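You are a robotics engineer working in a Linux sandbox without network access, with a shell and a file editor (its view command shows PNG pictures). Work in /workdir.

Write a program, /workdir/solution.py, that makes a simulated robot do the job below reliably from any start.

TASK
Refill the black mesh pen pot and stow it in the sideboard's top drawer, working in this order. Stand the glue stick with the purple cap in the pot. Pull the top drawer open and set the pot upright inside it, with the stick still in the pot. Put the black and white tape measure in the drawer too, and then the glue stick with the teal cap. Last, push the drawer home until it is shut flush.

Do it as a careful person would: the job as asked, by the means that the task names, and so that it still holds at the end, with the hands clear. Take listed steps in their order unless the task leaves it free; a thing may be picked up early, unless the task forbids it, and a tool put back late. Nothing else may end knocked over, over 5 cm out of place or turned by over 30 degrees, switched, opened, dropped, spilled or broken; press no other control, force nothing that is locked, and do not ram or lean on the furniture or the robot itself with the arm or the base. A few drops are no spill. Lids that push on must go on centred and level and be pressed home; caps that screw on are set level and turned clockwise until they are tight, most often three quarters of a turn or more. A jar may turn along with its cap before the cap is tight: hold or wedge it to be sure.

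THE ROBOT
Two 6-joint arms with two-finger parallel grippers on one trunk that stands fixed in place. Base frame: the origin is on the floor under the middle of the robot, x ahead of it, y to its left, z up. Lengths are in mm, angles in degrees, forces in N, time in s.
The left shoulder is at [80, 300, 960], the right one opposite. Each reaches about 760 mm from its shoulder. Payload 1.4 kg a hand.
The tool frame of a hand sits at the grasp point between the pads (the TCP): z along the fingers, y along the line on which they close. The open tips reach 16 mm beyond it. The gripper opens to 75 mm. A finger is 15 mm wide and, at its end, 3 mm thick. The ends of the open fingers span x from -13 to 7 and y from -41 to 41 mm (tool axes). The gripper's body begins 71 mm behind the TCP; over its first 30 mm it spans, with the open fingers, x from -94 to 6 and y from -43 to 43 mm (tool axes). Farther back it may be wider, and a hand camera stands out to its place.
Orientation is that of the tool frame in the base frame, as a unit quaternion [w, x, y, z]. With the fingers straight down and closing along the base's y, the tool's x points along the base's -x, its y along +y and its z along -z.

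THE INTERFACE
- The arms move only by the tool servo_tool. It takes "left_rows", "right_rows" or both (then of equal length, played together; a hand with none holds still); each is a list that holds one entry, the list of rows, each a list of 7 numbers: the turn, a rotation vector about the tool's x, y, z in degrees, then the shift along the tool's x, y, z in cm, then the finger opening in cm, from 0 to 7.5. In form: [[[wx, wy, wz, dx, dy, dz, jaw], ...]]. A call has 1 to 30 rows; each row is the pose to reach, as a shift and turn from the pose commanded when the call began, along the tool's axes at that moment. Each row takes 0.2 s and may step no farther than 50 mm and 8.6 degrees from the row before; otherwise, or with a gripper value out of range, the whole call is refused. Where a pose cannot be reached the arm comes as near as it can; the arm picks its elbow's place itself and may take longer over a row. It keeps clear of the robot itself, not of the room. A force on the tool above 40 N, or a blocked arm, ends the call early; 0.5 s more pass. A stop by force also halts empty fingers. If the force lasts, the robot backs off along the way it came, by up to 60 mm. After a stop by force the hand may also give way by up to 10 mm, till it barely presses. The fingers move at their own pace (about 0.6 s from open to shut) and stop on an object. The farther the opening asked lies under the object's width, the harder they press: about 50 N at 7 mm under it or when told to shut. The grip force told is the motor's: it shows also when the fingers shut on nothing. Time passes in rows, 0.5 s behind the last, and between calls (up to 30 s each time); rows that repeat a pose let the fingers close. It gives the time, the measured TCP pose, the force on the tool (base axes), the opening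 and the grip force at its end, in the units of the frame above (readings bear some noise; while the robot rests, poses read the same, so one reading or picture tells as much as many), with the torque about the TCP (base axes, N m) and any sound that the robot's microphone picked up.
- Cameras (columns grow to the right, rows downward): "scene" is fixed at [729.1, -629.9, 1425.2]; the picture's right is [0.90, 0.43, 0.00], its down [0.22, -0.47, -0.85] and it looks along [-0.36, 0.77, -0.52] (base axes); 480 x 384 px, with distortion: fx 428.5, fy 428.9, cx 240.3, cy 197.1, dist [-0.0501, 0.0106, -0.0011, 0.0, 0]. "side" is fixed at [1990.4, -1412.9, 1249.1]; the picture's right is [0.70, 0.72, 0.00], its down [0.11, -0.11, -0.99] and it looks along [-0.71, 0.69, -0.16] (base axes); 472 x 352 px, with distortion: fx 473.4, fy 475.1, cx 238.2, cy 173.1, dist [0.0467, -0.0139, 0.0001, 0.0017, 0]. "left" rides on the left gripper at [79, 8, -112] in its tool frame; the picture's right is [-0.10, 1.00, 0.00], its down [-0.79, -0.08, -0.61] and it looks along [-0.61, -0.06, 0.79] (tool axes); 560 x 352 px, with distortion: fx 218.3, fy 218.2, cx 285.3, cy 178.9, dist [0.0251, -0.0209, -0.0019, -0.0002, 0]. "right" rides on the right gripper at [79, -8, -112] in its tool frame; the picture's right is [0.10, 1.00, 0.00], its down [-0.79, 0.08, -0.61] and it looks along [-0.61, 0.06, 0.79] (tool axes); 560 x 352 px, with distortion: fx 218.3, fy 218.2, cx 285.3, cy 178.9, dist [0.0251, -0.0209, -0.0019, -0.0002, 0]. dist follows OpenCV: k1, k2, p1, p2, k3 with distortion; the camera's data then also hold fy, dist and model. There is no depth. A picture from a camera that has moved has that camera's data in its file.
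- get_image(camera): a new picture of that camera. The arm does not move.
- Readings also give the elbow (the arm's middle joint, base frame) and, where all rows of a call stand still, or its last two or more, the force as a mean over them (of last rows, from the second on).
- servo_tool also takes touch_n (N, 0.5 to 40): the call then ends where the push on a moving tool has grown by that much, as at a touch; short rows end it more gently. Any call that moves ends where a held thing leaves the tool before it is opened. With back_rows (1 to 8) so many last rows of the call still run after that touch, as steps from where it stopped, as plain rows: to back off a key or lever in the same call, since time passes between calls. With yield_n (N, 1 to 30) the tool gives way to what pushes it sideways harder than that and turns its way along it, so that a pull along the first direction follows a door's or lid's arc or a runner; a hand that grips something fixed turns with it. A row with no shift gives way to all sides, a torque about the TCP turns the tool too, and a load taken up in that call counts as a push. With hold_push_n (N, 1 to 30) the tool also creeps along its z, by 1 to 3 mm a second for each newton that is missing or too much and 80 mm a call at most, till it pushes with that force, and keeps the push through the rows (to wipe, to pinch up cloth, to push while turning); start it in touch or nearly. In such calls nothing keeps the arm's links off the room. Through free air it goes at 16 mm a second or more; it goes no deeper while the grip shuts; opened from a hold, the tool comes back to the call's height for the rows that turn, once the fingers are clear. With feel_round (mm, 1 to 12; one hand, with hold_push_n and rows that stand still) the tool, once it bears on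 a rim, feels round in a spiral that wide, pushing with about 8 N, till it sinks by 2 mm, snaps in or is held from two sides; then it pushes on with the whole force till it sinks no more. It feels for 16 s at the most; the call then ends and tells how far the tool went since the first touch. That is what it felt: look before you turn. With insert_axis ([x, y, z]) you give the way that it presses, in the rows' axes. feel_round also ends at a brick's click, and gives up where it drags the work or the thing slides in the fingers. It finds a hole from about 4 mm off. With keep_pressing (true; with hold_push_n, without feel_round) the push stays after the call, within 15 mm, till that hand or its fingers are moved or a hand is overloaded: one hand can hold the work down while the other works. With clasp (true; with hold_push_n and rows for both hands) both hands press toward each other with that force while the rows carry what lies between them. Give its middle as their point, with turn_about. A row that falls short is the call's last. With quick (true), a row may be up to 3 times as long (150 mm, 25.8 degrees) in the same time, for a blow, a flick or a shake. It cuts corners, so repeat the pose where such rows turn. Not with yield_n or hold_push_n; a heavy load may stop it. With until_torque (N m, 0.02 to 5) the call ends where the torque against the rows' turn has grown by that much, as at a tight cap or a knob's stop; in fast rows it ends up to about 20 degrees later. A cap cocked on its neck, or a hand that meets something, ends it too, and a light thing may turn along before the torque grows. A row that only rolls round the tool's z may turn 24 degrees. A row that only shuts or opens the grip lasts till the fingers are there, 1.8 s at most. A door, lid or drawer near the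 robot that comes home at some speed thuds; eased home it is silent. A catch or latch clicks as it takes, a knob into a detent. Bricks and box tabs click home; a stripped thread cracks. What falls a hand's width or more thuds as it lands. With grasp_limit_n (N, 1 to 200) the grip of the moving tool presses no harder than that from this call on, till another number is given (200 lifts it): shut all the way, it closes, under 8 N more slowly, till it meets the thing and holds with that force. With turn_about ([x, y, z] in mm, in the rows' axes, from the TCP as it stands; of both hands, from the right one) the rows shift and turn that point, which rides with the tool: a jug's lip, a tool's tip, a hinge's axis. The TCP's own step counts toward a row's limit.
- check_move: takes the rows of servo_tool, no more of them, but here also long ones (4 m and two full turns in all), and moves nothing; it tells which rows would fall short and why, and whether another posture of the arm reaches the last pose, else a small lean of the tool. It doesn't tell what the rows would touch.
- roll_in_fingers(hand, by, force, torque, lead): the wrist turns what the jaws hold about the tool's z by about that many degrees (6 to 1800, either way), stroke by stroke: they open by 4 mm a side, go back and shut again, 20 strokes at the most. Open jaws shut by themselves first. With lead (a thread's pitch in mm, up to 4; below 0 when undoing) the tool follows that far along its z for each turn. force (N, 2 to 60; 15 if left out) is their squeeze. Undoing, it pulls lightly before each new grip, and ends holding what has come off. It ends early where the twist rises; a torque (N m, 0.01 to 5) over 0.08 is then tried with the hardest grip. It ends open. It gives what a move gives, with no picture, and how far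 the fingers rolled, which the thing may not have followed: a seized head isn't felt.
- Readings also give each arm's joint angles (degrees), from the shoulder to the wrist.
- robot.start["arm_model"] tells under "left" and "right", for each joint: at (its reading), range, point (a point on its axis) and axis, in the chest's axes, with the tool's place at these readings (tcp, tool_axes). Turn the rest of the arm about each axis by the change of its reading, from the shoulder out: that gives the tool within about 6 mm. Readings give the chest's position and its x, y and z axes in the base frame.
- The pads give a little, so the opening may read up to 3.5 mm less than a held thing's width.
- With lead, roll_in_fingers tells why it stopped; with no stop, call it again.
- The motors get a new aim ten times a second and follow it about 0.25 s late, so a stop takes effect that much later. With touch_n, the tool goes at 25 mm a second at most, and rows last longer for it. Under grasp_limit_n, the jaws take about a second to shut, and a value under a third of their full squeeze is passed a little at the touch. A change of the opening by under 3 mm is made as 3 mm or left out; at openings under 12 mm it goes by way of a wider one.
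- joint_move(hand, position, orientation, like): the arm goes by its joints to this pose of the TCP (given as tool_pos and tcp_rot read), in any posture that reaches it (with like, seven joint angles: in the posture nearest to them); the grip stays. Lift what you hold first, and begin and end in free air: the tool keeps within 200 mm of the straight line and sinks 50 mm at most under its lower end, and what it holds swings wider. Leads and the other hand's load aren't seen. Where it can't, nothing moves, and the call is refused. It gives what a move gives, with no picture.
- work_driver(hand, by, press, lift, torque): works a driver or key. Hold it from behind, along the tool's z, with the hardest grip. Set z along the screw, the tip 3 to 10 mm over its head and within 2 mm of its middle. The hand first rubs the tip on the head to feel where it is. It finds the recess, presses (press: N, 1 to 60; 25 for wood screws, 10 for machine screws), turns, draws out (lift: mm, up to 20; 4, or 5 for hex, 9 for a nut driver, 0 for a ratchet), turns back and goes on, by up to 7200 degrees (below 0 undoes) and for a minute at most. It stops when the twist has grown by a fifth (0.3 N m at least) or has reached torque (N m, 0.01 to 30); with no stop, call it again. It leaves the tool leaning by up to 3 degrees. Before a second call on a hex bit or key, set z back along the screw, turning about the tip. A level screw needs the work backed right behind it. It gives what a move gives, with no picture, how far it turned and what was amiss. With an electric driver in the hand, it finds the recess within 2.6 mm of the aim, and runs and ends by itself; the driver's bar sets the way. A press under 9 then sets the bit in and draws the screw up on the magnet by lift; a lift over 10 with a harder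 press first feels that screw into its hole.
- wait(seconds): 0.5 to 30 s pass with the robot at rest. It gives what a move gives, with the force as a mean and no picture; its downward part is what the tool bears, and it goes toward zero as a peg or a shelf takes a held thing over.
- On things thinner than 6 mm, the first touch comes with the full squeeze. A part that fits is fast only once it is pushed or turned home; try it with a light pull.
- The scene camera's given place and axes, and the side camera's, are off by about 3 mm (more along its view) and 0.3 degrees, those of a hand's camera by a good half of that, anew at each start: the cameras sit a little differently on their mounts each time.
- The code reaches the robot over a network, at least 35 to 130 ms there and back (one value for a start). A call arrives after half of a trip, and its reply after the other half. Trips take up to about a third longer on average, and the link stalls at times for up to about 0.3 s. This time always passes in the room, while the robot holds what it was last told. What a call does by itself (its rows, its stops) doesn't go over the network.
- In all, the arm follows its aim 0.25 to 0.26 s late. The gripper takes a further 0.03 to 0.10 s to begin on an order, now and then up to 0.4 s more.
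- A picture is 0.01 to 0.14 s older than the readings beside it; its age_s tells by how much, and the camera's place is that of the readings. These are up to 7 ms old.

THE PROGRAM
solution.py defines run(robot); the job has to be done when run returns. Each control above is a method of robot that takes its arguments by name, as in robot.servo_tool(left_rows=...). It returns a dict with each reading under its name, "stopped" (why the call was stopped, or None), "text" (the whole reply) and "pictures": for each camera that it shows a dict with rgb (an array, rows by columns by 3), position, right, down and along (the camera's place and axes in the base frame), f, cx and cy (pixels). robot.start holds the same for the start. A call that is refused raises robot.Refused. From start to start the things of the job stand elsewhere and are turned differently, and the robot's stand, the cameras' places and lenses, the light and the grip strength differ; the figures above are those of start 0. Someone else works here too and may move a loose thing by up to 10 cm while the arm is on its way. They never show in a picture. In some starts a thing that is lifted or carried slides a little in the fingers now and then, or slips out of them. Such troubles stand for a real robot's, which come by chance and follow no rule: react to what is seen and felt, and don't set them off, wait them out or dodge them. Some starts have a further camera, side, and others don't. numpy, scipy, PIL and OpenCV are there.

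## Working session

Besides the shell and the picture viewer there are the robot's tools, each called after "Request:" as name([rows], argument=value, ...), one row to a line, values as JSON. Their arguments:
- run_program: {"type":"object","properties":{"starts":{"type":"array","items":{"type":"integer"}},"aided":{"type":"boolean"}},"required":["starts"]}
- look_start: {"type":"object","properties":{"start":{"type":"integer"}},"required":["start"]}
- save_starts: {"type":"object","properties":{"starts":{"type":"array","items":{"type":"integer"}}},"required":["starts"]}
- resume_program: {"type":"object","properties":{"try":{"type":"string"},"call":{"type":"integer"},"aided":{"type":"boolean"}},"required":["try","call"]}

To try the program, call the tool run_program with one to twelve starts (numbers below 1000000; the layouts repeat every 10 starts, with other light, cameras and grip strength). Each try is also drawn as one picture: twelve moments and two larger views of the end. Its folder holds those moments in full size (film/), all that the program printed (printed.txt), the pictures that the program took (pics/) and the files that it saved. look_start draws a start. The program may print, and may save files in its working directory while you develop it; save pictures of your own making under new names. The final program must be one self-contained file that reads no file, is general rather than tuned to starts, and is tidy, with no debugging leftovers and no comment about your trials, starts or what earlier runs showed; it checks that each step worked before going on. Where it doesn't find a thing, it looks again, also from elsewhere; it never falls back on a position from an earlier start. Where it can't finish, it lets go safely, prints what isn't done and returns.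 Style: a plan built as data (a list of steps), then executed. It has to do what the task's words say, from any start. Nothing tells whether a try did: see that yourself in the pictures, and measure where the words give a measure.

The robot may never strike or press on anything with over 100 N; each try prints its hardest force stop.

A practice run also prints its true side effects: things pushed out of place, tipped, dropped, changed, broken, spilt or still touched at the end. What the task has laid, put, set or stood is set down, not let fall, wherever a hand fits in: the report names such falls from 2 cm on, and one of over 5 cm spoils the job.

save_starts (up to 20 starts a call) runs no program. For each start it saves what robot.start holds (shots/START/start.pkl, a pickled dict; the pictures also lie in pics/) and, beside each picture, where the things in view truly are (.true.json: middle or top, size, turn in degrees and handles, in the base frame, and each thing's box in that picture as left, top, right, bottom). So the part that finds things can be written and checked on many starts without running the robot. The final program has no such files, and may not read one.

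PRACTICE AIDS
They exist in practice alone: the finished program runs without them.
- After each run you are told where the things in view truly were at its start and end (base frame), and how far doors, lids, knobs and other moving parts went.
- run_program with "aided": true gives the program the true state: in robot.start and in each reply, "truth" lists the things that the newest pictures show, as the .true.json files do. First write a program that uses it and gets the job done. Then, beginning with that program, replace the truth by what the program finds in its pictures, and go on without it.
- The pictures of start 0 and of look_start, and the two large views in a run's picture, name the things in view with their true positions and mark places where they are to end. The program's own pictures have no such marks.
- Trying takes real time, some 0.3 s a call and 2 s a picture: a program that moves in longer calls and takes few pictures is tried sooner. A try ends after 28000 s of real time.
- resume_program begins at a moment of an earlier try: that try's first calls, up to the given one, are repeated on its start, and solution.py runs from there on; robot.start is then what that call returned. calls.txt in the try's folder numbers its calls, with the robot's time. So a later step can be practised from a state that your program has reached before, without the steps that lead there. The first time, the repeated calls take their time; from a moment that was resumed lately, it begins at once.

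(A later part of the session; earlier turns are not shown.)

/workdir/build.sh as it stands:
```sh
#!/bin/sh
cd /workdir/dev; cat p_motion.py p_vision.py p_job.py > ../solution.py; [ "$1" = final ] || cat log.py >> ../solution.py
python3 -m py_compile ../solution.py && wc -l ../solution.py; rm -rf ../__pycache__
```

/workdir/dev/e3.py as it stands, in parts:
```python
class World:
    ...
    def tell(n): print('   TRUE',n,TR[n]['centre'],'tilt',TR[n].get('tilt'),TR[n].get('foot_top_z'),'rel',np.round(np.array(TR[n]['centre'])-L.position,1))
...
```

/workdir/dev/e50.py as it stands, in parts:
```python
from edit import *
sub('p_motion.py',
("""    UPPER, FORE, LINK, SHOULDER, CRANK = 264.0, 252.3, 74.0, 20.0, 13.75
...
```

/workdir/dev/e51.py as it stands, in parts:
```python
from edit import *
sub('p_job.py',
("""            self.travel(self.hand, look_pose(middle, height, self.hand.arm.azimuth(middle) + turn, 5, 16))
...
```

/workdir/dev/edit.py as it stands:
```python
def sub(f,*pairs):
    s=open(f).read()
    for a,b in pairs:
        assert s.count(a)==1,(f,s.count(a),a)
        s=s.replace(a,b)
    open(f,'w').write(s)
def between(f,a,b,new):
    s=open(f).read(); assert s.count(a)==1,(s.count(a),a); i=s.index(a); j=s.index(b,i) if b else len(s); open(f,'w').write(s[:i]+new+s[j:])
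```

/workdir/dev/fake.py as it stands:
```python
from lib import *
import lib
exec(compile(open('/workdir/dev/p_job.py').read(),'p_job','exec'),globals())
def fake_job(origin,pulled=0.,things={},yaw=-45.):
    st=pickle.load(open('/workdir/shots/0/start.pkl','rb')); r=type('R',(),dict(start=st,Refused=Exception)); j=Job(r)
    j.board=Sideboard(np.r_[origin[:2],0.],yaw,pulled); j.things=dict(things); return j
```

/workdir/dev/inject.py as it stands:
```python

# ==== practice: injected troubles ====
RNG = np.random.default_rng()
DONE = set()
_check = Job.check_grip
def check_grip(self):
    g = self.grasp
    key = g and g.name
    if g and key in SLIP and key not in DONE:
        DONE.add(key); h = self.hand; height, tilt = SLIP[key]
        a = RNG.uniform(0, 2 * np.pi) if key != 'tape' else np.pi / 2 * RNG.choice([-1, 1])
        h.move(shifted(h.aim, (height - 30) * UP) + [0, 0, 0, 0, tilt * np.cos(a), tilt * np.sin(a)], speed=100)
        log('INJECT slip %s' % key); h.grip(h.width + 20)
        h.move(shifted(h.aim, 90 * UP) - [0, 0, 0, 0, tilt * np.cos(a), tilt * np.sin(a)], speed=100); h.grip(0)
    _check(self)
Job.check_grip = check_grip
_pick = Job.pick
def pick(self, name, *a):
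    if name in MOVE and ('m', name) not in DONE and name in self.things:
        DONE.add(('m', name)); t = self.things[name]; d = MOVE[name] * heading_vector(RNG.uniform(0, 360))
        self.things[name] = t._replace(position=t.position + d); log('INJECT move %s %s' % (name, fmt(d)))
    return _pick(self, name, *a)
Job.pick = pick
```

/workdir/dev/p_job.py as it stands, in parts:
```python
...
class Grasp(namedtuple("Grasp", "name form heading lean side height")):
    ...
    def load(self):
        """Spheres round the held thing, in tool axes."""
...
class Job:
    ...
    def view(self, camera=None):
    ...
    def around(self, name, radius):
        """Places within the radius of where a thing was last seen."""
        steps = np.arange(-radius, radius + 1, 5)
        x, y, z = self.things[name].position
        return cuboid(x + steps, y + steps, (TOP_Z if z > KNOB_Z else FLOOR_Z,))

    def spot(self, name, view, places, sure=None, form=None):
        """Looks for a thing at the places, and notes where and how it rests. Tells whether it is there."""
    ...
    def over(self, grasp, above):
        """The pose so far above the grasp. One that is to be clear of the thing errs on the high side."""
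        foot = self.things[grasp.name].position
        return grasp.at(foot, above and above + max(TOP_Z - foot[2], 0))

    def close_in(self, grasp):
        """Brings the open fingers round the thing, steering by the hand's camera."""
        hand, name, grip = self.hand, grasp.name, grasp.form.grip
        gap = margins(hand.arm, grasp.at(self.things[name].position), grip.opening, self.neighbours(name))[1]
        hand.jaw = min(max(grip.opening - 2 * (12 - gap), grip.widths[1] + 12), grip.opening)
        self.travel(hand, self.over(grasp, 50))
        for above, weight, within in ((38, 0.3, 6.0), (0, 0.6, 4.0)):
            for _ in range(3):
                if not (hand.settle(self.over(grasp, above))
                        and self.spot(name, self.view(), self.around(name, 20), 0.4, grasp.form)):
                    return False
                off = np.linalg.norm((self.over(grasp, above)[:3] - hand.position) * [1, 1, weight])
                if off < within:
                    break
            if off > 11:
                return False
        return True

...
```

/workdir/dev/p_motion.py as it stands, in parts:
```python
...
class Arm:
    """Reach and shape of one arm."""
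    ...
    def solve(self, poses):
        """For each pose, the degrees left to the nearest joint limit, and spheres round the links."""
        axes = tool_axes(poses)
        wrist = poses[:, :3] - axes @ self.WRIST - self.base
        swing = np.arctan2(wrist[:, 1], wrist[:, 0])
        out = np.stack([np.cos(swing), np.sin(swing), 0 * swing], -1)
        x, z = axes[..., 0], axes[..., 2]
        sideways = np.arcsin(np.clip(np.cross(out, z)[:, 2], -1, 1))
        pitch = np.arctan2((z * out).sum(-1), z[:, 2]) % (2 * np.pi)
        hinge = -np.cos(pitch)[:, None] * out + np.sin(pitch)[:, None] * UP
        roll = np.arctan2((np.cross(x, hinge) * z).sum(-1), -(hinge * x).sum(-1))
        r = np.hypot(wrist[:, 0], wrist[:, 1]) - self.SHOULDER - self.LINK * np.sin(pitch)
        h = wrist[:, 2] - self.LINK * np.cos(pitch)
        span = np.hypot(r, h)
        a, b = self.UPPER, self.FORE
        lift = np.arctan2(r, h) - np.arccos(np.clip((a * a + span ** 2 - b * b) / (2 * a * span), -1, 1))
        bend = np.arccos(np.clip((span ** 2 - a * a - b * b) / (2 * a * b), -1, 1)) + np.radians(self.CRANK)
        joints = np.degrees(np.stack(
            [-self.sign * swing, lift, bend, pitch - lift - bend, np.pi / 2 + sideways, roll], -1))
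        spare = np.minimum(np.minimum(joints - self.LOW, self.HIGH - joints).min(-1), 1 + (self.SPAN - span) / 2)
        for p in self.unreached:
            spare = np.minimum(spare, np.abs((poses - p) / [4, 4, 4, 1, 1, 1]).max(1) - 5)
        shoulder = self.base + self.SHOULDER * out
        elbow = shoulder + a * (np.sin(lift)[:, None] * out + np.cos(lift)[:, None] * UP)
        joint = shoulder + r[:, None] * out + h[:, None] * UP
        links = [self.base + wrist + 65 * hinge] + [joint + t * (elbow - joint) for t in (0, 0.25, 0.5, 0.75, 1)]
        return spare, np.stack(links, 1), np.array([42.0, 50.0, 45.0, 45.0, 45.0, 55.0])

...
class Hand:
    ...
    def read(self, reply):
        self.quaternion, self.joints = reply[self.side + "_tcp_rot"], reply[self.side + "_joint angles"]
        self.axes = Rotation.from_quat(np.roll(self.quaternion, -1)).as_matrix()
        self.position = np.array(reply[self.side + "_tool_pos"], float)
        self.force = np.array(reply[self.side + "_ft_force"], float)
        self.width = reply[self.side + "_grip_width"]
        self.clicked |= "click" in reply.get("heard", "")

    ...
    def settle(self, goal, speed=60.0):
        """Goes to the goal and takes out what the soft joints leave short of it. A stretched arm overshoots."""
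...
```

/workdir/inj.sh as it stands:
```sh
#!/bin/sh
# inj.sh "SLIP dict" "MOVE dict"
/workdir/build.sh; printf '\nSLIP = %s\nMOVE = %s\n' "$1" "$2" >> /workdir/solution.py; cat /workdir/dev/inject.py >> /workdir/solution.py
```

View /workdir/view/a.png

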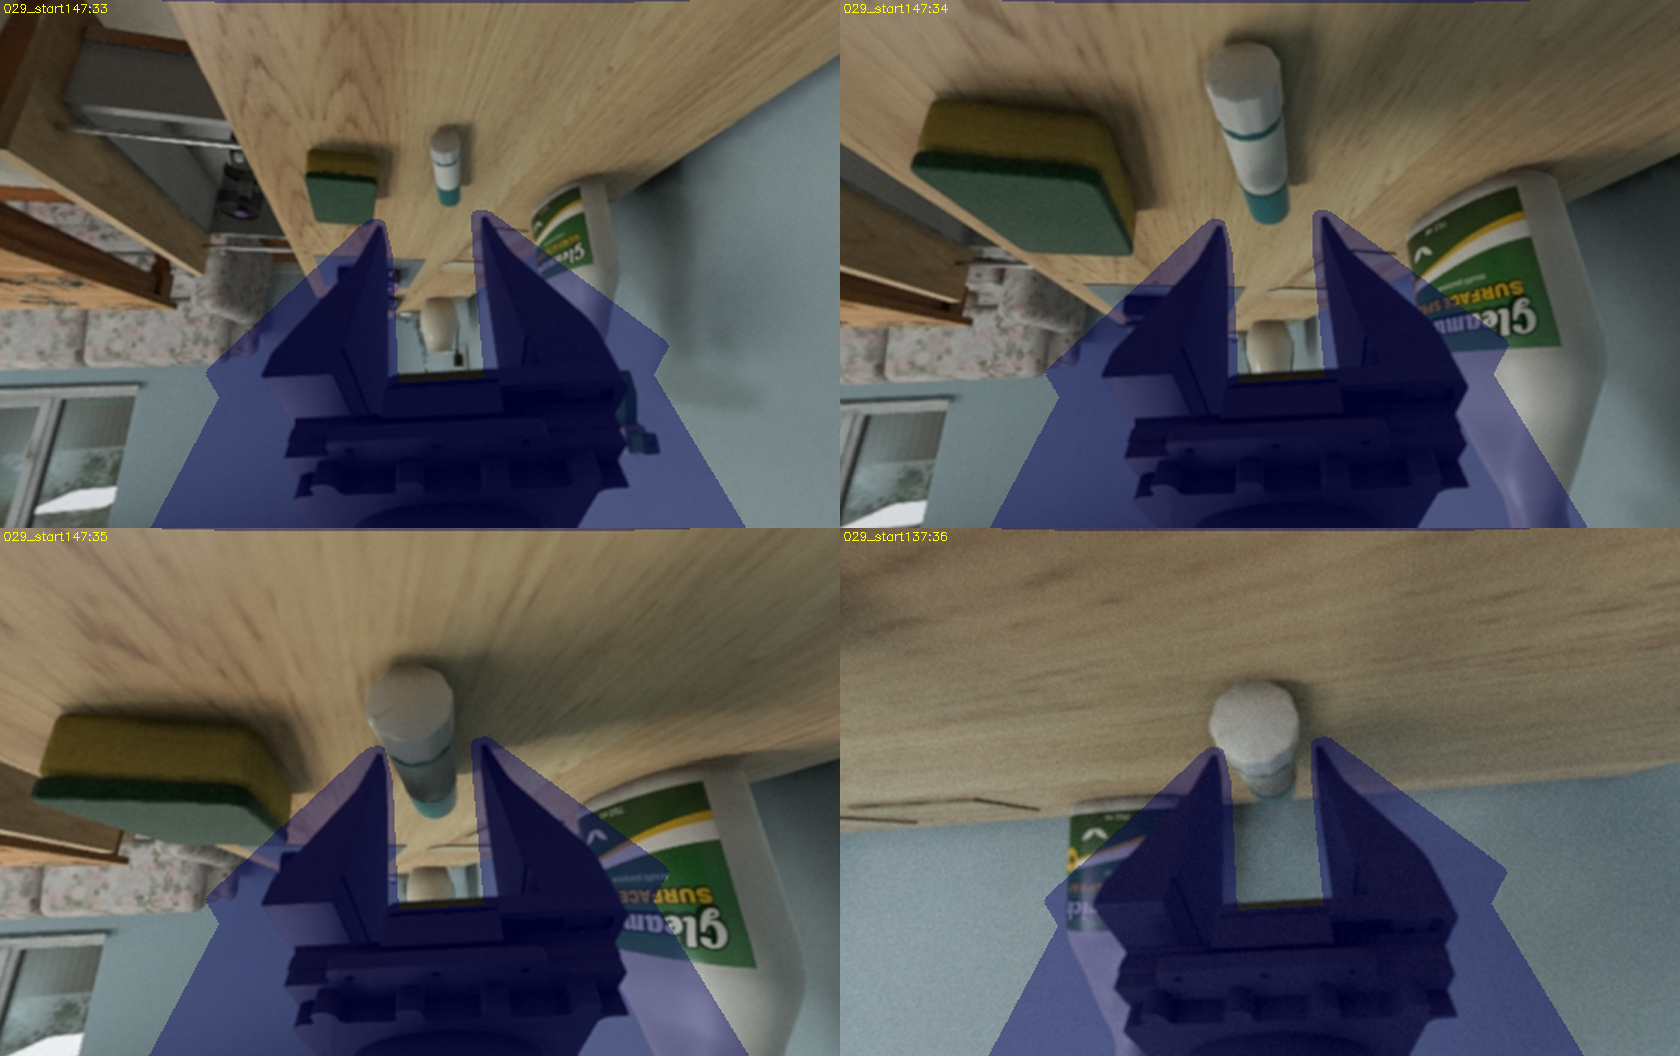

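```bash
cd /workdir/dev && cat > e52.py <<'EOF'
from edit import *
sub('p_job.py',
("""                if not (hand.settle(self.over(grasp, above))
                        and self.spot(name, self.view(), self.around(name, 20), 0.4, grasp.form)):
                    return False
""","""                if not hand.settle(self.over(grasp, above)):
                    return False
                if not self.spot(name, self.view(), self.around(name, 20), 0.4, grasp.form):
                    # A thing that lies between the fingers may be lost in their shadow; the grip will tell.
                    return above == 0 and name in self.fallen
"""))
EOF
python3 e52.py && cd .. && ./inj.sh "{'purple stick':(70,20),'teal stick':(70,20)}" "{}"; grep -a "CLAMP\|RESYNC" runs/029*/log.txt | cut -c1-220
```

```text
1453 ../solution.py
runs/029_start135/log.txt: l #126 t214 aim [392.5 533.0 921.7 91.1 20.0 20.0] err [15.9 4.7 -8.4] F [-0.9 -0.2 -0.5] w52.1  OUT OF REACH H[tap [29.5 -18.6 72.5]/1] RESYNC
runs/029_start135/log.txt: l #181 t310 aim [487.2 373.2 955.9 9.0 0.7 5.1] err [59.2 10.1 -17.9] F [-6.3 -0.8 -3.0] w23.7  OUT OF REACH H[glu [29.9 -4.2 32.5]/9] RESYNC CLAMP 45
runs/029_start137/log.txt: l #169 t305 aim [411.4 556.0 948.9 36.4 0.1 -2.3] err [4.3 1.9 -5.5] F [-2.1 -1.9 -1.8] w23.1  OUT OF REACH H[glu [14.6 -5.6 25.8]/17] RESYNC CLAMP 4
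runs/029_start145/log.txt: l #168 t305 aim [527.5 380.1 959.9 9.1 11.4 -7.3] err [18.7 3.7 7.1] F [-14.5 -4.2 -6.4] w23.7   H[glu [46.7 -5.8 47.1]/18] CLAMP 1
```

Request:
run_program(starts=[147,142,144,146,148,149], aided=true)

```text
start 147: the program ran to its end; ended at 143 s after 86 calls; force stops 0; side effects: none; picture: runs/030_start147/film.png
truly, at the start (base frame, mm): glue stick middle [528.0, 493.0, 848.0], turned -143.0 degrees; pen pot middle [602.0, 397.0, 849.0], turned -37.0 degrees; top craft sideboard drawer middle [675.0, 250.0, 630.0], slid to 0.0 (shut 0.0, open 308.0); tape measure middle [274.0, 526.0, 833.0], turned -75.0 degrees; glue stick middle [411.0, 554.0, 848.0], turned 87.0 degrees; sponge middle [445.0, 403.0, 816.0]; spray bottle trigger middle [603.0, 613.0, 1025.0], turned to -0.0 degrees (shut 0.0, open 20.0); spray bottle middle [629.0, 587.0, 935.0], turned -45.0 degrees
truly, at the end (base frame, mm): glue stick middle [566.0, 476.0, 813.0], turned -103.0 degrees; pen pot middle [602.0, 386.0, 849.0], turned -37.0 degrees; top craft sideboard drawer middle [675.0, 250.0, 630.0], slid to 0.0 (shut 0.0, open 308.0); tape measure middle [274.0, 526.0, 833.0], turned -75.0 degrees; glue stick middle [411.0, 554.0, 848.0], turned 87.0 degrees; sponge middle [445.0, 403.0, 816.0]; spray bottle trigger middle [603.0, 613.0, 1025.0], turned to -0.0 degrees (shut 0.0, open 20.0); spray bottle middle [629.0, 587.0, 935.0], turned -45.0 degrees
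truly, parts that move: top craft sideboard drawer slides from 0 (shut) to 308 (open) mm: 0 at the start, 0 to 0 on the way, 0 at the end; spray bottle trigger turns from 0 (shut) to 20 (open) degrees: -0 at the start, -0 to -0 on the way, -0 at the end; glue gun trigger slides from 0 (shut) to 10 (open) mm: -0 at the start, -0 to -0 on the way, -0 at the end; hot glue stick slides from 0 (shut) to 29 (open) mm: 0 at the start, 0 to 0 on the way, 0 at the end; glue gun switch slides from 0 (shut) to 10 (open) mm: 0 at the start, 0 to 0 on the way, 0 at the end
stand the purple glue stick in the pot: the purple stick slipped out of the fingers
stand the purple glue stick in the pot: the left arm was stopped on its way
stand the purple glue stick in the pot: the left arm was stopped on its way
stand the purple glue stick in the pot: the left arm was stopped on its way
stand the purple glue stick in the pot: the left arm was stopped on its way
stand the purple glue stick in the pot: the left arm was stopped on its way
Not done: stand the purple glue stick in the pot; pull the top drawer open; set the pot in the drawer; put the tape measure in the drawer; put the teal glue stick in the drawer; push the drawer shut; take the hands clear

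start 142: the program ran to its end; ended at 403 s after 222 calls; force stops 0; side effects: none; picture: runs/030_start142/film.png
truly, at the start (base frame, mm): glue stick middle [554.0, 366.0, 848.0], turned 100.0 degrees; pen pot middle [485.0, 286.0, 849.0], turned -142.0 degrees; top craft sideboard drawer middle [604.0, 250.0, 630.0], slid to 0.0 (shut 0.0, open 308.0); tape measure middle [362.0, 511.0, 833.0], turned 62.0 degrees; glue stick middle [342.0, 582.0, 848.0], turned -118.0 degrees; sponge middle [375.0, 403.0, 816.0]; spray bottle trigger middle [533.0, 613.0, 1025.0], turned to -0.0 degrees (shut 0.0, open 20.0); spray bottle middle [559.0, 587.0, 935.0], turned -45.0 degrees; tip of the white bud sprig middle [383.0, -719.0, 726.0], turned to -0.0 degrees (shut 0.0, open 30.0)
truly, at the end (base frame, mm): glue stick middle [662.0, 174.0, 628.0], turned -57.0 degrees; pen pot middle [656.0, 170.0, 624.0], turned 139.0 degrees; top craft sideboard drawer middle [604.0, 250.0, 630.0], slid to -0.0 (shut 0.0, open 308.0); tape measure middle [614.0, 270.0, 609.0], turned -12.0 degrees; glue stick middle [553.0, 240.0, 588.0], turned 54.0 degrees; sponge middle [375.0, 403.0, 816.0]; spray bottle trigger middle [533.0, 613.0, 1025.0], turned to -0.0 degrees (shut 0.0, open 20.0); spray bottle middle [559.0, 587.0, 935.0], turned -45.0 degrees
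truly, parts that move: top craft sideboard drawer slides from 0 (shut) to 308 (open) mm: 0 at the start, 0 to 260.2 on the way, -0 at the end; spray bottle trigger turns from 0 (shut) to 20 (open) degrees: -0 at the start, -0 to -0 on the way, -0 at the end; tip of the white bud sprig turns from 0 (shut) to 30 (open) degrees: -0 at the start, -0 to -0 on the way, -0 at the end; glue gun trigger slides from 0 (shut) to 10 (open) mm: -0 at the start, -0 to -0 on the way, -0 at the end; craft scale tare button slides from 0 (shut) to 2 (open) mm: -0 at the start, -0 to -0 on the way, -0 at the end; glue gun switch slides from 0 (shut) to 10 (open) mm: 0 at the start, 0 to 0 on the way, 0 at the end; hot glue stick slides from 0 (shut) to 29 (open) mm: 0 at the start, 0 to 0 on the way, 0 at the end; middle craft sideboard drawer slides from 0 (shut) to 308 (open) mm: 0 at the start, 0 to 0 on the way, 0 at the end
stand the purple glue stick in the pot: the purple stick slipped out of the fingers
put the teal glue stick in the drawer: the teal stick slipped out of the fingers

start 144: the program ran to its end; ended at 126 s after 77 calls; force stops 0; side effects: none; picture: runs/030_start144/film.png
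truly, at the start (base frame, mm): glue stick middle [636.0, 395.0, 848.0], turned -59.0 degrees; pen pot middle [531.0, 166.0, 849.0], turned -38.0 degrees; top craft sideboard drawer middle [675.0, 180.0, 630.0], slid to 0.0 (shut 0.0, open 308.0); tape measure middle [373.0, 480.0, 833.0], turned 158.0 degrees; glue stick middle [521.0, 411.0, 848.0], turned 175.0 degrees; sponge middle [445.0, 332.0, 816.0]; spray bottle trigger middle [603.0, 542.0, 1025.0], turned to -0.0 degrees (shut 0.0, open 20.0); spray bottle middle [629.0, 516.0, 935.0], turned -45.0 degrees
truly, at the end (base frame, mm): glue stick middle [593.0, 389.0, 812.0], turned -84.0 degrees; pen pot middle [531.0, 166.0, 849.0], turned -38.0 degrees; top craft sideboard drawer middle [675.0, 180.0, 630.0], slid to 0.0 (shut 0.0, open 308.0); tape measure middle [373.0, 480.0, 833.0], turned 158.0 degrees; glue stick middle [521.0, 411.0, 848.0], turned 175.0 degrees; sponge middle [445.0, 332.0, 816.0]; spray bottle trigger middle [603.0, 542.0, 1025.0], turned to -0.0 degrees (shut 0.0, open 20.0); spray bottle middle [629.0, 516.0, 935.0], turned -45.0 degrees
truly, parts that move: top craft sideboard drawer slides from 0 (shut) to 308 (open) mm: 0 at the start, 0 to 0 on the way, 0 at the end; spray bottle trigger turns from 0 (shut) to 20 (open) degrees: -0 at the start, -0 to -0 on the way, -0 at the end; glue gun trigger slides from 0 (shut) to 10 (open) mm: -0 at the start, -0 to -0 on the way, -0 at the end; hot glue stick slides from 0 (shut) to 29 (open) mm: 0 at the start, 0 to 0 on the way, 0 at the end; glue gun switch slides from 0 (shut) to 10 (open) mm: 0 at the start, 0 to 0 on the way, 0 at the end
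stand the purple glue stick in the pot: the purple stick slipped out of the fingers
stand the purple glue stick in the pot: the left arm was stopped on its way
stand the purple glue stick in the pot: the left arm was stopped on its way
stand the purple glue stick in the pot: the left arm was stopped on its way
stand the purple glue stick in the pot: the left arm was stopped on its way
stand the purple glue stick in the pot: the left arm was stopped on its way
Not done: stand the purple glue stick in the pot; pull the top drawer open; set the pot in the drawer; put the tape measure in the drawer; put the teal glue stick in the drawer; push the drawer shut; take the hands clear

start 146: the program ran to its end; ended at 181 s after 104 calls; force stops 0; side effects: none; picture: runs/030_start146/film.png
truly, at the start (base frame, mm): glue stick middle [418.0, 499.0, 848.0], turned 66.0 degrees; pen pot middle [469.0, 291.0, 849.0], turned -142.0 degrees; top craft sideboard drawer middle [604.0, 250.0, 630.0], slid to 0.0 (shut 0.0, open 308.0); tape measure middle [210.0, 543.0, 833.0], turned -162.0 degrees; glue stick middle [377.0, 573.0, 848.0], turned -82.0 degrees; sponge middle [375.0, 403.0, 816.0]; spray bottle trigger middle [533.0, 613.0, 1025.0], turned to -0.0 degrees (shut 0.0, open 20.0); spray bottle middle [559.0, 587.0, 935.0], turned -45.0 degrees
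truly, at the end (base frame, mm): glue stick middle [422.0, 583.0, 812.0], turned -3.0 degrees; pen pot middle [469.0, 291.0, 849.0], turned -142.0 degrees; top craft sideboard drawer middle [604.0, 250.0, 630.0], slid to 0.0 (shut 0.0, open 308.0); tape measure middle [210.0, 543.0, 833.0], turned -162.0 degrees; glue stick middle [377.0, 573.0, 848.0], turned -82.0 degrees; sponge middle [375.0, 403.0, 816.0]; spray bottle trigger middle [533.0, 613.0, 1025.0], turned to -0.0 degrees (shut 0.0, open 20.0); spray bottle middle [559.0, 587.0, 935.0], turned -45.0 degrees; plywood gift tag middle [643.0, 460.0, 801.0], turned -49.0 degrees
truly, parts that move: top craft sideboard drawer slides from 0 (shut) to 308 (open) mm: 0 at the start, 0 to 0 on the way, 0 at the end; spray bottle trigger turns from 0 (shut) to 20 (open) degrees: -0 at the start, -0 to -0 on the way, -0 at the end; glue gun trigger slides from 0 (shut) to 10 (open) mm: -0 at the start, -0 to -0 on the way, -0 at the end; glue gun switch slides from 0 (shut) to 10 (open) mm: 0 at the start, 0 to 0 on the way, 0 at the end; hot glue stick slides from 0 (shut) to 29 (open) mm: 0 at the start, 0 to 0 on the way, 0 at the end; craft scale tare button slides from 0 (shut) to 2 (open) mm: -0 at the start, -0 to -0 on the way, -0 at the end
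stand the purple glue stick in the pot: the purple stick slipped out of the fingers
stand the purple glue stick in the pot: the purple stick met something on the way down
stand the purple glue stick in the pot: the purple stick met something on the way down
stand the purple glue stick in the pot: the purple stick met something on the way down
stand the purple glue stick in the pot: the purple stick met something on the way down
stand the purple glue stick in the pot: the purple stick met something on the way down
Not done: stand the purple glue stick in the pot; pull the top drawer open; set the pot in the drawer; put the tape measure in the drawer; put the teal glue stick in the drawer; push the drawer shut; take the hands clear

start 148: the program ran to its end; ended at 227 s after 109 calls; force stops 0; side effects: none; picture: runs/030_start148/film.png
truly, at the start (base frame, mm): glue stick middle [450.0, 302.0, 848.0], turned 121.0 degrees; pen pot middle [542.0, 224.0, 849.0], turned 46.0 degrees; top craft sideboard drawer middle [639.0, 215.0, 630.0], slid to 0.0 (shut 0.0, open 308.0); tape measure middle [230.0, 545.0, 833.0], turned -92.0 degrees; glue stick middle [363.0, 474.0, 848.0], turned 101.0 degrees; sponge middle [410.0, 368.0, 816.0]; spray bottle trigger middle [568.0, 577.0, 1025.0], turned to -0.0 degrees (shut 0.0, open 20.0); spray bottle middle [594.0, 552.0, 935.0], turned -45.0 degrees
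truly, at the end (base frame, mm): glue stick middle [80.0, -185.0, 58.0], turned 134.0 degrees; pen pot middle [542.0, 224.0, 849.0], turned 46.0 degrees; top craft sideboard drawer middle [639.0, 215.0, 630.0], slid to 0.0 (shut 0.0, open 308.0); tape measure middle [230.0, 545.0, 833.0], turned -92.0 degrees; glue stick middle [363.0, 474.0, 848.0], turned 101.0 degrees; sponge middle [410.0, 368.0, 816.0]; spray bottle trigger middle [568.0, 577.0, 1025.0], turned to -0.0 degrees (shut 0.0, open 20.0); spray bottle middle [594.0, 552.0, 935.0], turned -45.0 degrees
truly, parts that move: top craft sideboard drawer slides from 0 (shut) to 308 (open) mm: 0 at the start, 0 to 0 on the way, 0 at the end; spray bottle trigger turns from 0 (shut) to 20 (open) degrees: -0 at the start, -0 to -0 on the way, -0 at the end; glue gun trigger slides from 0 (shut) to 10 (open) mm: -0 at the start, -0 to -0 on the way, -0 at the end; hot glue stick slides from 0 (shut) to 29 (open) mm: 0 at the start, 0 to 0 on the way, 0 at the end; glue gun switch slides from 0 (shut) to 10 (open) mm: 0 at the start, 0 to 0 on the way, 0 at the end
stand the purple glue stick in the pot: the purple stick slipped out of the fingers
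cannot find the purple stick
stand the purple glue stick in the pot: the check failed
cannot find the purple stick
stand the purple glue stick in the pot: the check failed
cannot find the purple stick
stand the purple glue stick in the pot: the check failed
cannot find the purple stick
stand the purple glue stick in the pot: the check failed
cannot find the purple stick
stand the purple glue stick in the pot: the check failed
Not done: stand the purple glue stick in the pot; pull the top drawer open; set the pot in the drawer; put the tape measure in the drawer; put the teal glue stick in the drawer; push the drawer shut; take the hands clear

start 149: the program ran to its end; ended at 450 s after 245 calls; force stops 0; side effects: none; picture: runs/030_start149/film.png
truly, at the start (base frame, mm): glue stick middle [440.0, 457.0, 848.0], turned -62.0 degrees; pen pot middle [563.0, 206.0, 849.0], turned 41.0 degrees; top craft sideboard drawer middle [675.0, 180.0, 630.0], slid to 0.0 (shut 0.0, open 308.0); tape measure middle [277.0, 507.0, 833.0], turned 55.0 degrees; glue stick middle [366.0, 469.0, 848.0], turned -103.0 degrees; sponge middle [445.0, 332.0, 816.0]; spray bottle trigger middle [603.0, 542.0, 1025.0], turned to -0.0 degrees (shut 0.0, open 20.0); spray bottle middle [629.0, 516.0, 935.0], turned -45.0 degrees
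truly, at the end (base frame, mm): glue stick middle [727.0, 109.0, 628.0], turned -43.0 degrees; pen pot middle [729.0, 103.0, 624.0], turned -1.0 degrees; top craft sideboard drawer middle [675.0, 180.0, 630.0], slid to -0.0 (shut 0.0, open 308.0); tape measure middle [687.0, 195.0, 609.0], turned -65.0 degrees; glue stick middle [603.0, 195.0, 588.0], turned 65.0 degrees; sponge middle [446.0, 333.0, 816.0]; spray bottle trigger middle [603.0, 542.0, 1025.0], turned to -0.0 degrees (shut 0.0, open 20.0); spray bottle middle [629.0, 516.0, 935.0], turned -45.0 degrees
truly, parts that move: top craft sideboard drawer slides from 0 (shut) to 308 (open) mm: 0 at the start, 0 to 265 on the way, -0 at the end; spray bottle trigger turns from 0 (shut) to 20 (open) degrees: -0 at the start, -0 to -0 on the way, -0 at the end; glue gun trigger slides from 0 (shut) to 10 (open) mm: -0 at the start, -0 to -0 on the way, -0 at the end; hot glue stick slides from 0 (shut) to 29 (open) mm: 0 at the start, 0 to 0 on the way, 0 at the end; glue gun switch slides from 0 (shut) to 10 (open) mm: 0 at the start, 0 to 0 on the way, 0 at the end; left craft sideboard door turns from 0 (shut) to 108 (open) degrees: 0 at the start, 0 to 0 on the way, 0 at the end; middle craft sideboard drawer slides from 0 (shut) to 308 (open) mm: 0 at the start, 0 to 0 on the way, 0 at the end; craft scale tare button slides from 0 (shut) to 2 (open) mm: -0 at the start, -0 to -0 on the way, -0 at the end
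stand the purple glue stick in the pot: the purple stick slipped out of the fingers
put the teal glue stick in the drawer: the teal stick slipped out of the fingers
```

```bash
cd /workdir && for s in 147 144 146; do echo == $s; grep -a -v "   T " runs/030_start$s/log.txt | awk 'f{print} /TROUBLE the purple stick slipped/{f=1}' | head -52 | tail -44 | cut -c1-200 | grep -a -v "spot (tape\|spot (teal"; done
```

```text
== 147
 < plan_grasp (purple stick,.) ((purple stick,form,-18.6,35,0,20),True) 
 > travel (left,[444.9 523.2 949.9 -18.6 35.0 0.0])
  l #29 t60 aim [444.9 523.2 949.9 -18.6 35.0 0.0] err [-0.9 -1.6 2.5] F [-3.6 -3.9 -1.4] w44.2  
 > look_over (purple stick)
  snap 9 left
  < spot (purple stick,.,[448.6 335.0 800.0 448.6 340.0 800.0]) True S(lying [598.7 484.2 807.7] yaw-15 tilt0 q0.63) raw S([595.7 484.8 804.5] yaw-15 tilt1 q0.63) droop [0.8 -0.3 -0.7]
  < spot (pot,.,[486.9 277.1 800.0 486.9 282.1 800.0]) False S([626.9 417.1 799.5] yaw-65 tilt0 q0.99) raw S([608.2 405.0 803.5] yaw146 tilt2 q0.66) droop [0.8 -0.3 -0.7]
 < look_over  True 
 < plan_grasp (purple stick,.) ((purple stick,form,-15.3,35,0,20),True) 
 > close_in ((purple stick,form,-15.3,35,0,20))
  > travel (left,[598.7 484.2 877.7 -15.3 35.0 0.0])
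   l #31 t65 aim [598.7 484.2 877.7 -15.3 35.0 0.0] err [0.2 1.8 6.8] F [8.3 3.4 1.5] w40.3  
  l #32 t66 aim [598.7 484.2 865.7 -15.3 35.0 0.0] err [0.7 1.5 9.0] F [0.6 0.7 2.1] w40.3  
  l #33 t67 aim [597.9 482.7 856.7 -15.3 35.0 0.0] err [-0.5 1.2 4.0] F [-1.7 0.2 0.1] w40.3  
  l #34 t68 aim [598.4 482.8 858.7 -15.3 35.0 0.0] err [-1.2 0.2 2.2] F [-7.2 -2.5 -0.8] w40.3  
  l #35 t69 aim [599.9 484.0 863.6 -15.3 35.0 0.0] err [0.4 -0.0 5.8] F [-12.5 -4.9 -0.9] w40.3  
  snap 10 left
  < spot (purple stick,.,[578.7 464.2 800.0 578.7 469.2 800.0],0.4,form) True S(lying [610.0 472.8 788.0] yaw-14 tilt0 q0.54) raw S([615.4 471.6 789.0] yaw-14 tilt4 q0.54) droop [0.8 -0.3 -0.7]
  l #37 t71 aim [610.0 472.8 858.0 -15.3 35.0 0.0] err [-1.3 0.8 5.4] F [-7.0 -2.0 -0.1] w40.3  
  l #38 t72 aim [611.3 472.0 852.6 -15.3 35.0 0.0] err [-1.3 1.8 6.0] F [-5.9 -1.0 0.7] w40.3  
  snap 11 left
  < spot (purple stick,.,[590.0 452.8 800.0 590.0 457.8 800.0],0.4,form) True S(lying [608.3 473.7 791.4] yaw-15 tilt0 q0.49) raw S([611.5 473.0 791.4] yaw-15 tilt3 q0.49) droop [0.8 -0.3 -0.7]
  l #40 t75 aim [608.3 473.7 811.4 -15.3 35.0 0.0] err [7.4 3.2 17.8] F [0.1 0.5 2.6] w40.3  
 < close_in  False 
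 l #41 t77 aim [608.3 473.7 875.0 -15.3 35.0 0.0] err [-2.5 -0.4 -13.2] F [-0.3 -0.2 -2.3] w40.3  
 < plan_grasp (purple stick,.) ((purple stick,form,-15.0,35,0,20),True) 
 > travel (left,[461.8 512.9 941.4 -15.0 35.0 0.0])
  l #42 t80 aim [461.8 512.9 941.4 -15.0 35.0 0.0] err [-0.1 0.4 -4.7] F [4.9 2.3 0.1] w44.2  
 > look_over (purple stick)
  snap 12 left
  < spot (purple stick,.,[468.3 333.7 800.0 468.3 338.7 800.0]) True S(lying [625.0 475.4 785.0] yaw-14 tilt0 q0.65) raw S([627.0 475.1 787.2] yaw-14 tilt1 q0.65) droop [0.8 -0.3 -0.7]
  < spot (pot,.,[503.7 278.8 800.0 503.7 283.8 800.0]) False S([643.7 418.8 799.5] yaw-65 tilt0 q0.99) raw S([605.6 394.6 806.2] yaw164 tilt2 q0.48) droop [0.8 -0.3 -0.7]
 < look_over  True 
 < plan_grasp (purple stick,.) ((purple stick,form,-14.1,45,0,20),True) 
 > close_in ((purple stick,form,-14.1,45,0,20))
  > travel (left,[625.0 475.4 870.0 -14.1 45.0 0.0])
   l #44 t84 aim [625.0 475.4 870.0 -14.1 45.0 0.0] err [-0.9 1.9 4.9] F [-7.5 -2.2 -0.1] w40.3  
  l #45 t86 aim [625.0 475.4 858.0 -14.1 45.0 0.0] err [1.7 1.8 10.7] F [3.5 2.3 2.2] w40.3  
  l #46 t87 aim [623.4 473.7 847.3 -14.1 45.0 0.0] err [0.0 1.1 7.7] F [1.6 0.3 2.6] w40.3  
  l #47 t88 aim [624.0 473.9 848.5 -14.1 45.0 0.0] err [-0.7 0.9 6.4] F [-3.6 -1.1 0.9] w40.3  
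== 144
 < plan_grasp (purple stick,.) ((purple stick,form,5.7,25,0,20),True) 
 > travel (left,[522.6 380.9 949.9 5.7 25.0 0.0])
  l #32 t62 aim [522.6 380.9 949.9 5.7 25.0 0.0] err [-1.2 1.8 3.6] F [-9.2 -1.4 -3.2] w43.7  
 > look_over (purple stick)
  snap 9 left
  < spot (purple stick,.,[480.6 250.6 800.0 480.6 255.6 800.0]) True S(lying [629.5 400.1 805.1] yaw9 tilt0 q0.79) raw S([629.6 400.3 805.2] yaw9 tilt0 q0.79) droop [-2.8 0.2 2.9]
  < spot (pot,.,[414.8 44.2 800.0 414.8 49.2 800.0]) False S([554.8 184.2 800.6] yaw-65 tilt0 q0.80) raw S([551.1 161.0 795.1] yaw168 tilt2 q0.60) droop [-1.0 0.9 2.0]
 < look_over  True 
 < plan_grasp (purple stick,.) ((purple stick,form,9.2,35,0,20),True) 
 > close_in ((purple stick,form,9.2,35,0,20))
  > travel (left,[629.5 400.1 875.1 9.2 35.0 0.0])
   l #34 t67 aim [629.5 400.1 875.1 9.2 35.0 0.0] err [-1.6 -0.2 6.0] F [3.0 0.7 1.2] w39.7  
  l #35 t69 aim [629.5 400.1 863.1 9.2 35.0 0.0] err [1.1 0.4 9.5] F [0.3 0.2 1.4] w39.7  
  l #36 t70 aim [628.5 399.8 853.7 9.2 35.0 0.0] err [0.3 0.2 7.2] F [2.8 0.3 1.4] w39.7  
  snap 10 left
  < spot (purple stick,.,[609.5 380.1 800.0 609.5 385.1 800.0],0.4,form) True S(lying [641.8 391.2 792.3] yaw11 tilt0 q0.59) raw S([646.8 392.5 793.3] yaw11 tilt4 q0.59) droop [-1.0 0.9 2.0]
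  l #38 t72 aim [641.8 391.2 858.0 9.2 35.0 0.0] err [0.0 1.2 5.5] F [-6.6 0.2 -1.1] w39.7  
  l #39 t72 aim [641.7 390.0 852.5 9.2 35.0 0.0] err [1.0 1.0 10.0] F [0.5 0.6 1.8] w39.7  
  l #40 t74 aim [640.8 390.2 848.0 9.2 35.0 0.0] err [0.2 1.1 8.1] F [-6.5 -0.6 1.4] w39.7  
  snap 11 left
  < spot (purple stick,.,[621.8 371.2 800.0 621.8 376.2 800.0],0.4,form) True S(lying [629.4 391.9 802.5] yaw9 tilt0 q0.52) raw S([629.3 391.9 802.5] yaw9 tilt0 q0.52) droop [-1.0 0.9 2.0]
  l #42 t76 aim [629.4 391.9 860.5 9.2 35.0 0.0] err [-1.9 -1.8 -8.5] F [6.6 0.9 -0.6] w39.7  
  l #43 t76 aim [631.4 393.6 869.0 9.2 35.0 0.0] err [-2.0 -2.1 -8.1] F [-1.0 0.9 -1.5] w39.7  
  snap 12 left
  < spot (purple stick,.,[609.4 371.9 800.0 609.4 376.9 800.0],0.4,form) True S(lying [629.1 394.8 803.6] yaw9 tilt0 q0.53) raw S([628.9 394.7 803.6] yaw9 tilt0 q0.53) droop [-1.0 0.9 2.0]
  l #45 t79 aim [629.1 394.8 823.6 9.2 35.0 0.0] err [2.7 -1.9 9.9] F [0.0 -0.9 1.6] w39.7  
  l #46 t80 aim [626.5 396.8 813.7 9.2 35.0 0.0] err [3.6 -2.2 9.6] F [6.5 1.9 2.0] w39.7  
  snap 13 left
  < spot (purple stick,.,[609.1 374.8 800.0 609.1 379.8 800.0],0.4,form) False S(lying [629.1 394.8 803.6] yaw9 tilt0 q0.53) raw S([627.1 390.7 794.9] yaw6 tilt6 q0.37) droop [-1.0 0.9 2.0]
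 < close_in  True 
 l #48 t82 aim [626.5 396.8 813.7 9.2 35.0 0.0] err [4.3 -4.6 8.9] F [4.2 0.1 3.4] w23.7  
 l #49 t84 aim [626.5 396.8 843.7 9.2 35.0 0.0] err [-4.0 -5.2 -15.6] F [0.5 0.2 -2.7] w23.7   H[glu [38.2 -0.4 -13.1]/93]
 l #50 t86 aim [596.9 391.7 943.7 9.2 35.0 0.0] err [-1.6 -3.0 -12.4] F [0.1 -0.4 -2.3] w23.7   H[glu [37.9 0.4 -12.9]/92]
> stand_up ()
 > travel (left,[663.0 394.2 988.0 53.9 125.0 0.0])
  joint_move
  l #52 t90 aim [663.0 394.2 988.0 53.9 125.0 0.0] err [-11.4 1.1 -7.2] F [0.3 -0.3 0.6] w23.7  OUT OF REACH H[glu [41.3 -0.2 -14.6]/17] RESYNC
  !! TROUBLE the left arm was stopped on its way
=== fill_pot (purple stick)
> stand_up ()
 > travel (left,[663.0 394.2 988.0 53.9 125.0 0.0])
  joint_move
== 146
 < plan_grasp (purple stick,.) ((purple stick,form,85.8,10,0,20),True) 
 > travel (left,[411.5 568.1 949.8 85.8 10.0 0.0])
  l #41 t86 aim [411.5 568.1 949.8 85.8 10.0 0.0] err [-0.4 -3.4 3.4] F [-3.2 -3.0 -0.1] w44.5  
 > look_over (purple stick)
  snap 12 left
  < spot (purple stick,.,[294.5 484.9 800.0 294.5 489.9 800.0]) True S(lying [428.3 622.4 801.3] yaw88 tilt0 q0.82) raw S([428.7 618.9 800.0] yaw88 tilt1 q0.82) droop [-1.7 -0.3 0.7]
  < spot (pot,.,[331.3 140.6 800.0 331.3 145.6 800.0]) False S([471.3 280.6 801.4] yaw-48 tilt0 q0.81) raw None droop [-0.7 -1.3 0.5]
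 < look_over  True 
 < plan_grasp (purple stick,.) ((purple stick,form,87.5,10,0,20),True) 
 > close_in ((purple stick,form,87.5,10,0,20))
  > travel (left,[428.3 622.4 871.3 87.5 10.0 0.0])
   l #43 t90 aim [428.3 622.4 871.3 87.5 10.0 0.0] err [2.6 -0.0 8.0] F [0.1 1.6 1.2] w44.5  
  l #44 t92 aim [428.3 622.4 859.3 87.5 10.0 0.0] err [0.8 -0.5 4.6] F [0.3 0.5 1.5] w44.5  
  l #45 t93 aim [427.5 622.9 854.6 87.5 10.0 0.0] err [1.6 -0.4 5.8] F [0.9 -0.1 0.9] w44.5  
  snap 13 left
  < spot (purple stick,.,[408.3 602.4 800.0 408.3 607.4 800.0],0.4,form) True S(lying [432.5 625.1 799.0] yaw88 tilt0 q0.73) raw S([432.6 624.8 799.0] yaw88 tilt0 q0.73) droop [-0.7 -1.3 0.5]
  l #47 t96 aim [432.5 625.1 819.0 87.5 10.0 0.0] err [1.7 1.9 7.6] F [1.0 -0.3 1.7] w44.5  
  l #48 t97 aim [430.7 623.2 811.4 87.5 10.0 0.0] err [1.5 2.3 7.7] F [4.6 4.6 3.9] w44.2  
  snap 14 left
  < spot (purple stick,.,[412.5 605.1 800.0 412.5 610.1 800.0],0.4,form) True S(lying [433.0 621.4 802.2] yaw87 tilt0 q0.66) raw S([433.0 621.0 802.3] yaw87 tilt1 q0.66) droop [-0.7 -1.3 0.5]
  l #50 t98 aim [433.0 621.4 822.2 87.5 10.0 0.0] err [0.1 2.4 -2.7] F [-0.2 1.1 -0.6] w44.5  
  l #51 t99 aim [432.8 619.1 824.9 87.5 10.0 0.0] err [-0.0 3.9 -5.1] F [3.5 4.5 -0.3] w44.5  
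  l #52 t100 aim [433.0 617.5 827.4 87.5 10.0 0.0] err [-1.0 1.1 -7.1] F [5.5 4.9 -0.7] w44.5  
  l #53 t101 aim [434.0 620.4 829.3 87.5 10.0 0.0] err [-2.3 -1.6 -3.2] F [-1.6 -1.6 -0.8] w44.5  
  snap 15 left
  < spot (purple stick,.,[413.0 601.4 800.0 413.0 606.4 800.0],0.4,form) True S(lying [433.7 619.9 803.7] yaw87 tilt0 q0.72) raw S([433.5 619.4 803.6] yaw87 tilt2 q0.72) droop [-0.7 -1.3 0.5]
 < close_in  True 
 l #55 t104 aim [434.0 620.4 829.3 87.5 10.0 0.0] err [-2.1 -1.4 -2.5] F [-3.1 -3.5 0.2] w23.4  
 l #56 t106 aim [434.0 620.4 859.3 87.5 10.0 0.0] err [-2.5 -1.7 -8.1] F [-1.3 -0.5 -2.2] w23.4   H[glu [31.7 2.1 9.3]/91] H[glu [47.9 52.6 -3.8]/0]
 l #57 t108 aim [392.2 584.6 959.3 87.5 10.0 0.0] err [1.4 -0.4 -6.5] F [2.3 1.8 -1.4] w23.4   H[glu [30.3 3.3 9.0]/90]
> stand_up ()
 > travel (left,[451.1 534.0 988.0 60.9 100.0 0.0])
  l #58 t113 aim [451.1 534.0 988.0 60.9 100.0 0.0] err [-0.7 1.9 1.2] F [0.1 0.7 1.4] w23.4   H[glu [27.5 7.2 -0.4]/2]
 joint_move
 l #60 t114 aim [451.1 534.0 918.0 60.9 100.0 0.0] err [-0.7 2.1 67.2] F [-0.4 0.8 0.4] w23.4  OUT OF REACH H[glu [26.6 6.1 0.2]/2] RESYNC
 > set_down ((purple stick,form,60.9,100,0.0,78.0),[451.1 534.0 800.0])
  joint_move
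  l #62 t116 aim [450.8 535.6 940.8 61.3 99.4 0.2] err [0.1 0.8 35.3] F [-0.5 0.2 -0.1] w23.4  OUT OF REACH H[glu [27.3 5.8 -1.0]/2] RESYNC
  l #63 t119 aim [451.1 536.1 1046.4 61.4 98.6 0.5] err [-1.6 0.5 -10.6] F [-0.2 0.0 -3.5] w23.4   H[glu [28.0 5.8 -1.1]/3]
  !! TROUBLE the purple stick met something on the way down
=== fill_pot (purple stick)
> stand_up ()
```

```bash
cd /workdir/dev && cat > t35.py <<'EOF'
from fake import *
a=Arm('left')
P=np.array([[451.1,534,988,60.9,100,0],[451.1,534,918,60.9,100,0],[451.1,534,878,60.9,100,0],[663,394.2,988,53.9,125,0],[663,394.2,878,53.9,125,0],[487.2,373.2,955.9,9,.7,5.1],[392.5,533,921.7,91.1,20,20],[411.4,556,948.9,36.4,.1,-2.3]])
import inspect
src=open('p_motion.py').read()
g={}
exec(src.replace("        for p in self.unreached:","        print(joints.round(),span.round())\n        for p in self.unreached:"),g)
print(g['Arm']('left').solve(P)[0].round())
st=pickle.load(open('/workdir/shots/0/start.pkl','rb'))
print([(j['at'],j['range']) for j in st['arm_model']['left']['joints']] if 'joints' in st['arm_model']['left'] else st['arm_model']['left'])
EOF
python3 t35.py; grep -a -v "   T " /workdir/runs/030_start147/log.txt | tail -42 | head -24 | cut -c1-200; grep -n "out of reach" /workdir/runs/030_start146/calls.txt | head -3 | cut -c1-600
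```

```text
[[ -15.   23.  141.  -88.  135.   10.]
 [ -15.   41.  140. -105.  135.   10.]
 [ -15.   51.  138. -113.  135.   10.]
 [   4.   74.   71. -107.  134.   43.]
 [   4.   96.   52. -111.  134.   43.]
 [  -8.   56.   28.   96.   95.   -1.]
 [ -29.   45.   57.   86.  117.  -60.]
 [ -37.   57.   28.   96.   88.    0.]] [229. 232. 243. 454. 488. 512. 480. 512.]
[ -0. -17. -25. -19. -23.  -8.   2.  -8.]
{'at': [-0.26, 26.79, 0.0, 93.35, 59.84, 89.65, -0.3], 'range': [[-148.0, 173.0], [-88.0, 118.0], [0.0, 0.0], [2.0, 175.0], [-88.0, 88.0], [2.0, 178.0], [-118.0, 118.0]], 'point': [[60.0, 300.0, -40.9], [80.0, 300.1, 0.0], [80.0, 300.1, 0.0], [199.0, 300.6, 235.7], [441.0, 301.7, 164.5], [480.5, 301.9, 90.5], [441.0, 301.5, 55.2]], 'axis': [[0.0, 0.0, -1.0], [-0.0045, 1.0, 0.0], [0.0, 0.0, 0.0], [-0.0045, 1.0, 0.0], [-0.0045, 1.0, 0.0], [1.0, 0.0045, 0.0003], [-0.0003, 0.006, 1.0]], 'slides': [False, False, False, False, False, False, False], 'tcp': [397.1, 300.7, -75.8], 'tool_axes': [[-1.0, 0.0007, -0.0003], [0.0007, 1.0, -0.006], [0.0003, -0.006, -1.0]]}
> stand_up ()
 > travel (left,[554.0 462.4 988.0 78.2 135.0 0.0])
  joint_move
  l #65 t111 aim [554.0 462.4 988.0 78.2 135.0 0.0] err [8.0 3.2 -21.4] F [0.3 0.2 0.0] w22.7  OUT OF REACH H[glu [45.5 -4.2 -33.9]/35] RESYNC
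  !! TROUBLE the left arm was stopped on its way
=== fill_pot (purple stick)
> stand_up ()
 > travel (left,[554.0 462.4 988.0 78.2 135.0 0.0])
  joint_move
  l #67 t113 aim [554.0 462.4 988.0 78.2 135.0 0.0] err [8.1 3.8 -18.4] F [0.2 -0.4 -0.1] w22.7  OUT OF REACH H[glu [46.5 -4.1 -33.5]/35] RESYNC
  !! TROUBLE the left arm was stopped on its way
=== fill_pot (purple stick)
> stand_up ()
 > travel (left,[554.0 462.4 988.0 78.2 135.0 0.0])
  joint_move
  l #69 t115 aim [554.0 462.4 988.0 78.2 135.0 0.0] err [7.8 5.2 -17.1] F [0.1 0.2 0.2] w22.7  OUT OF REACH H[glu [45.7 -4.3 -33.7]/35] RESYNC
  !! TROUBLE the left arm was stopped on its way
=== fill_pot (purple stick)
> stand_up ()
 > travel (left,[554.0 462.4 988.0 78.2 135.0 0.0])
  joint_move
  l #71 t117 aim [554.0 462.4 988.0 78.2 135.0 0.0] err [7.3 6.4 -15.7] F [0.1 0.0 -0.9] w22.7  OUT OF REACH H[glu [46.0 -4.4 -33.7]/35] RESYNC
  !! TROUBLE the left arm was stopped on its way
> travel (left,[612.5 475.2 924.9 -14.1 45.0 0.0])
```

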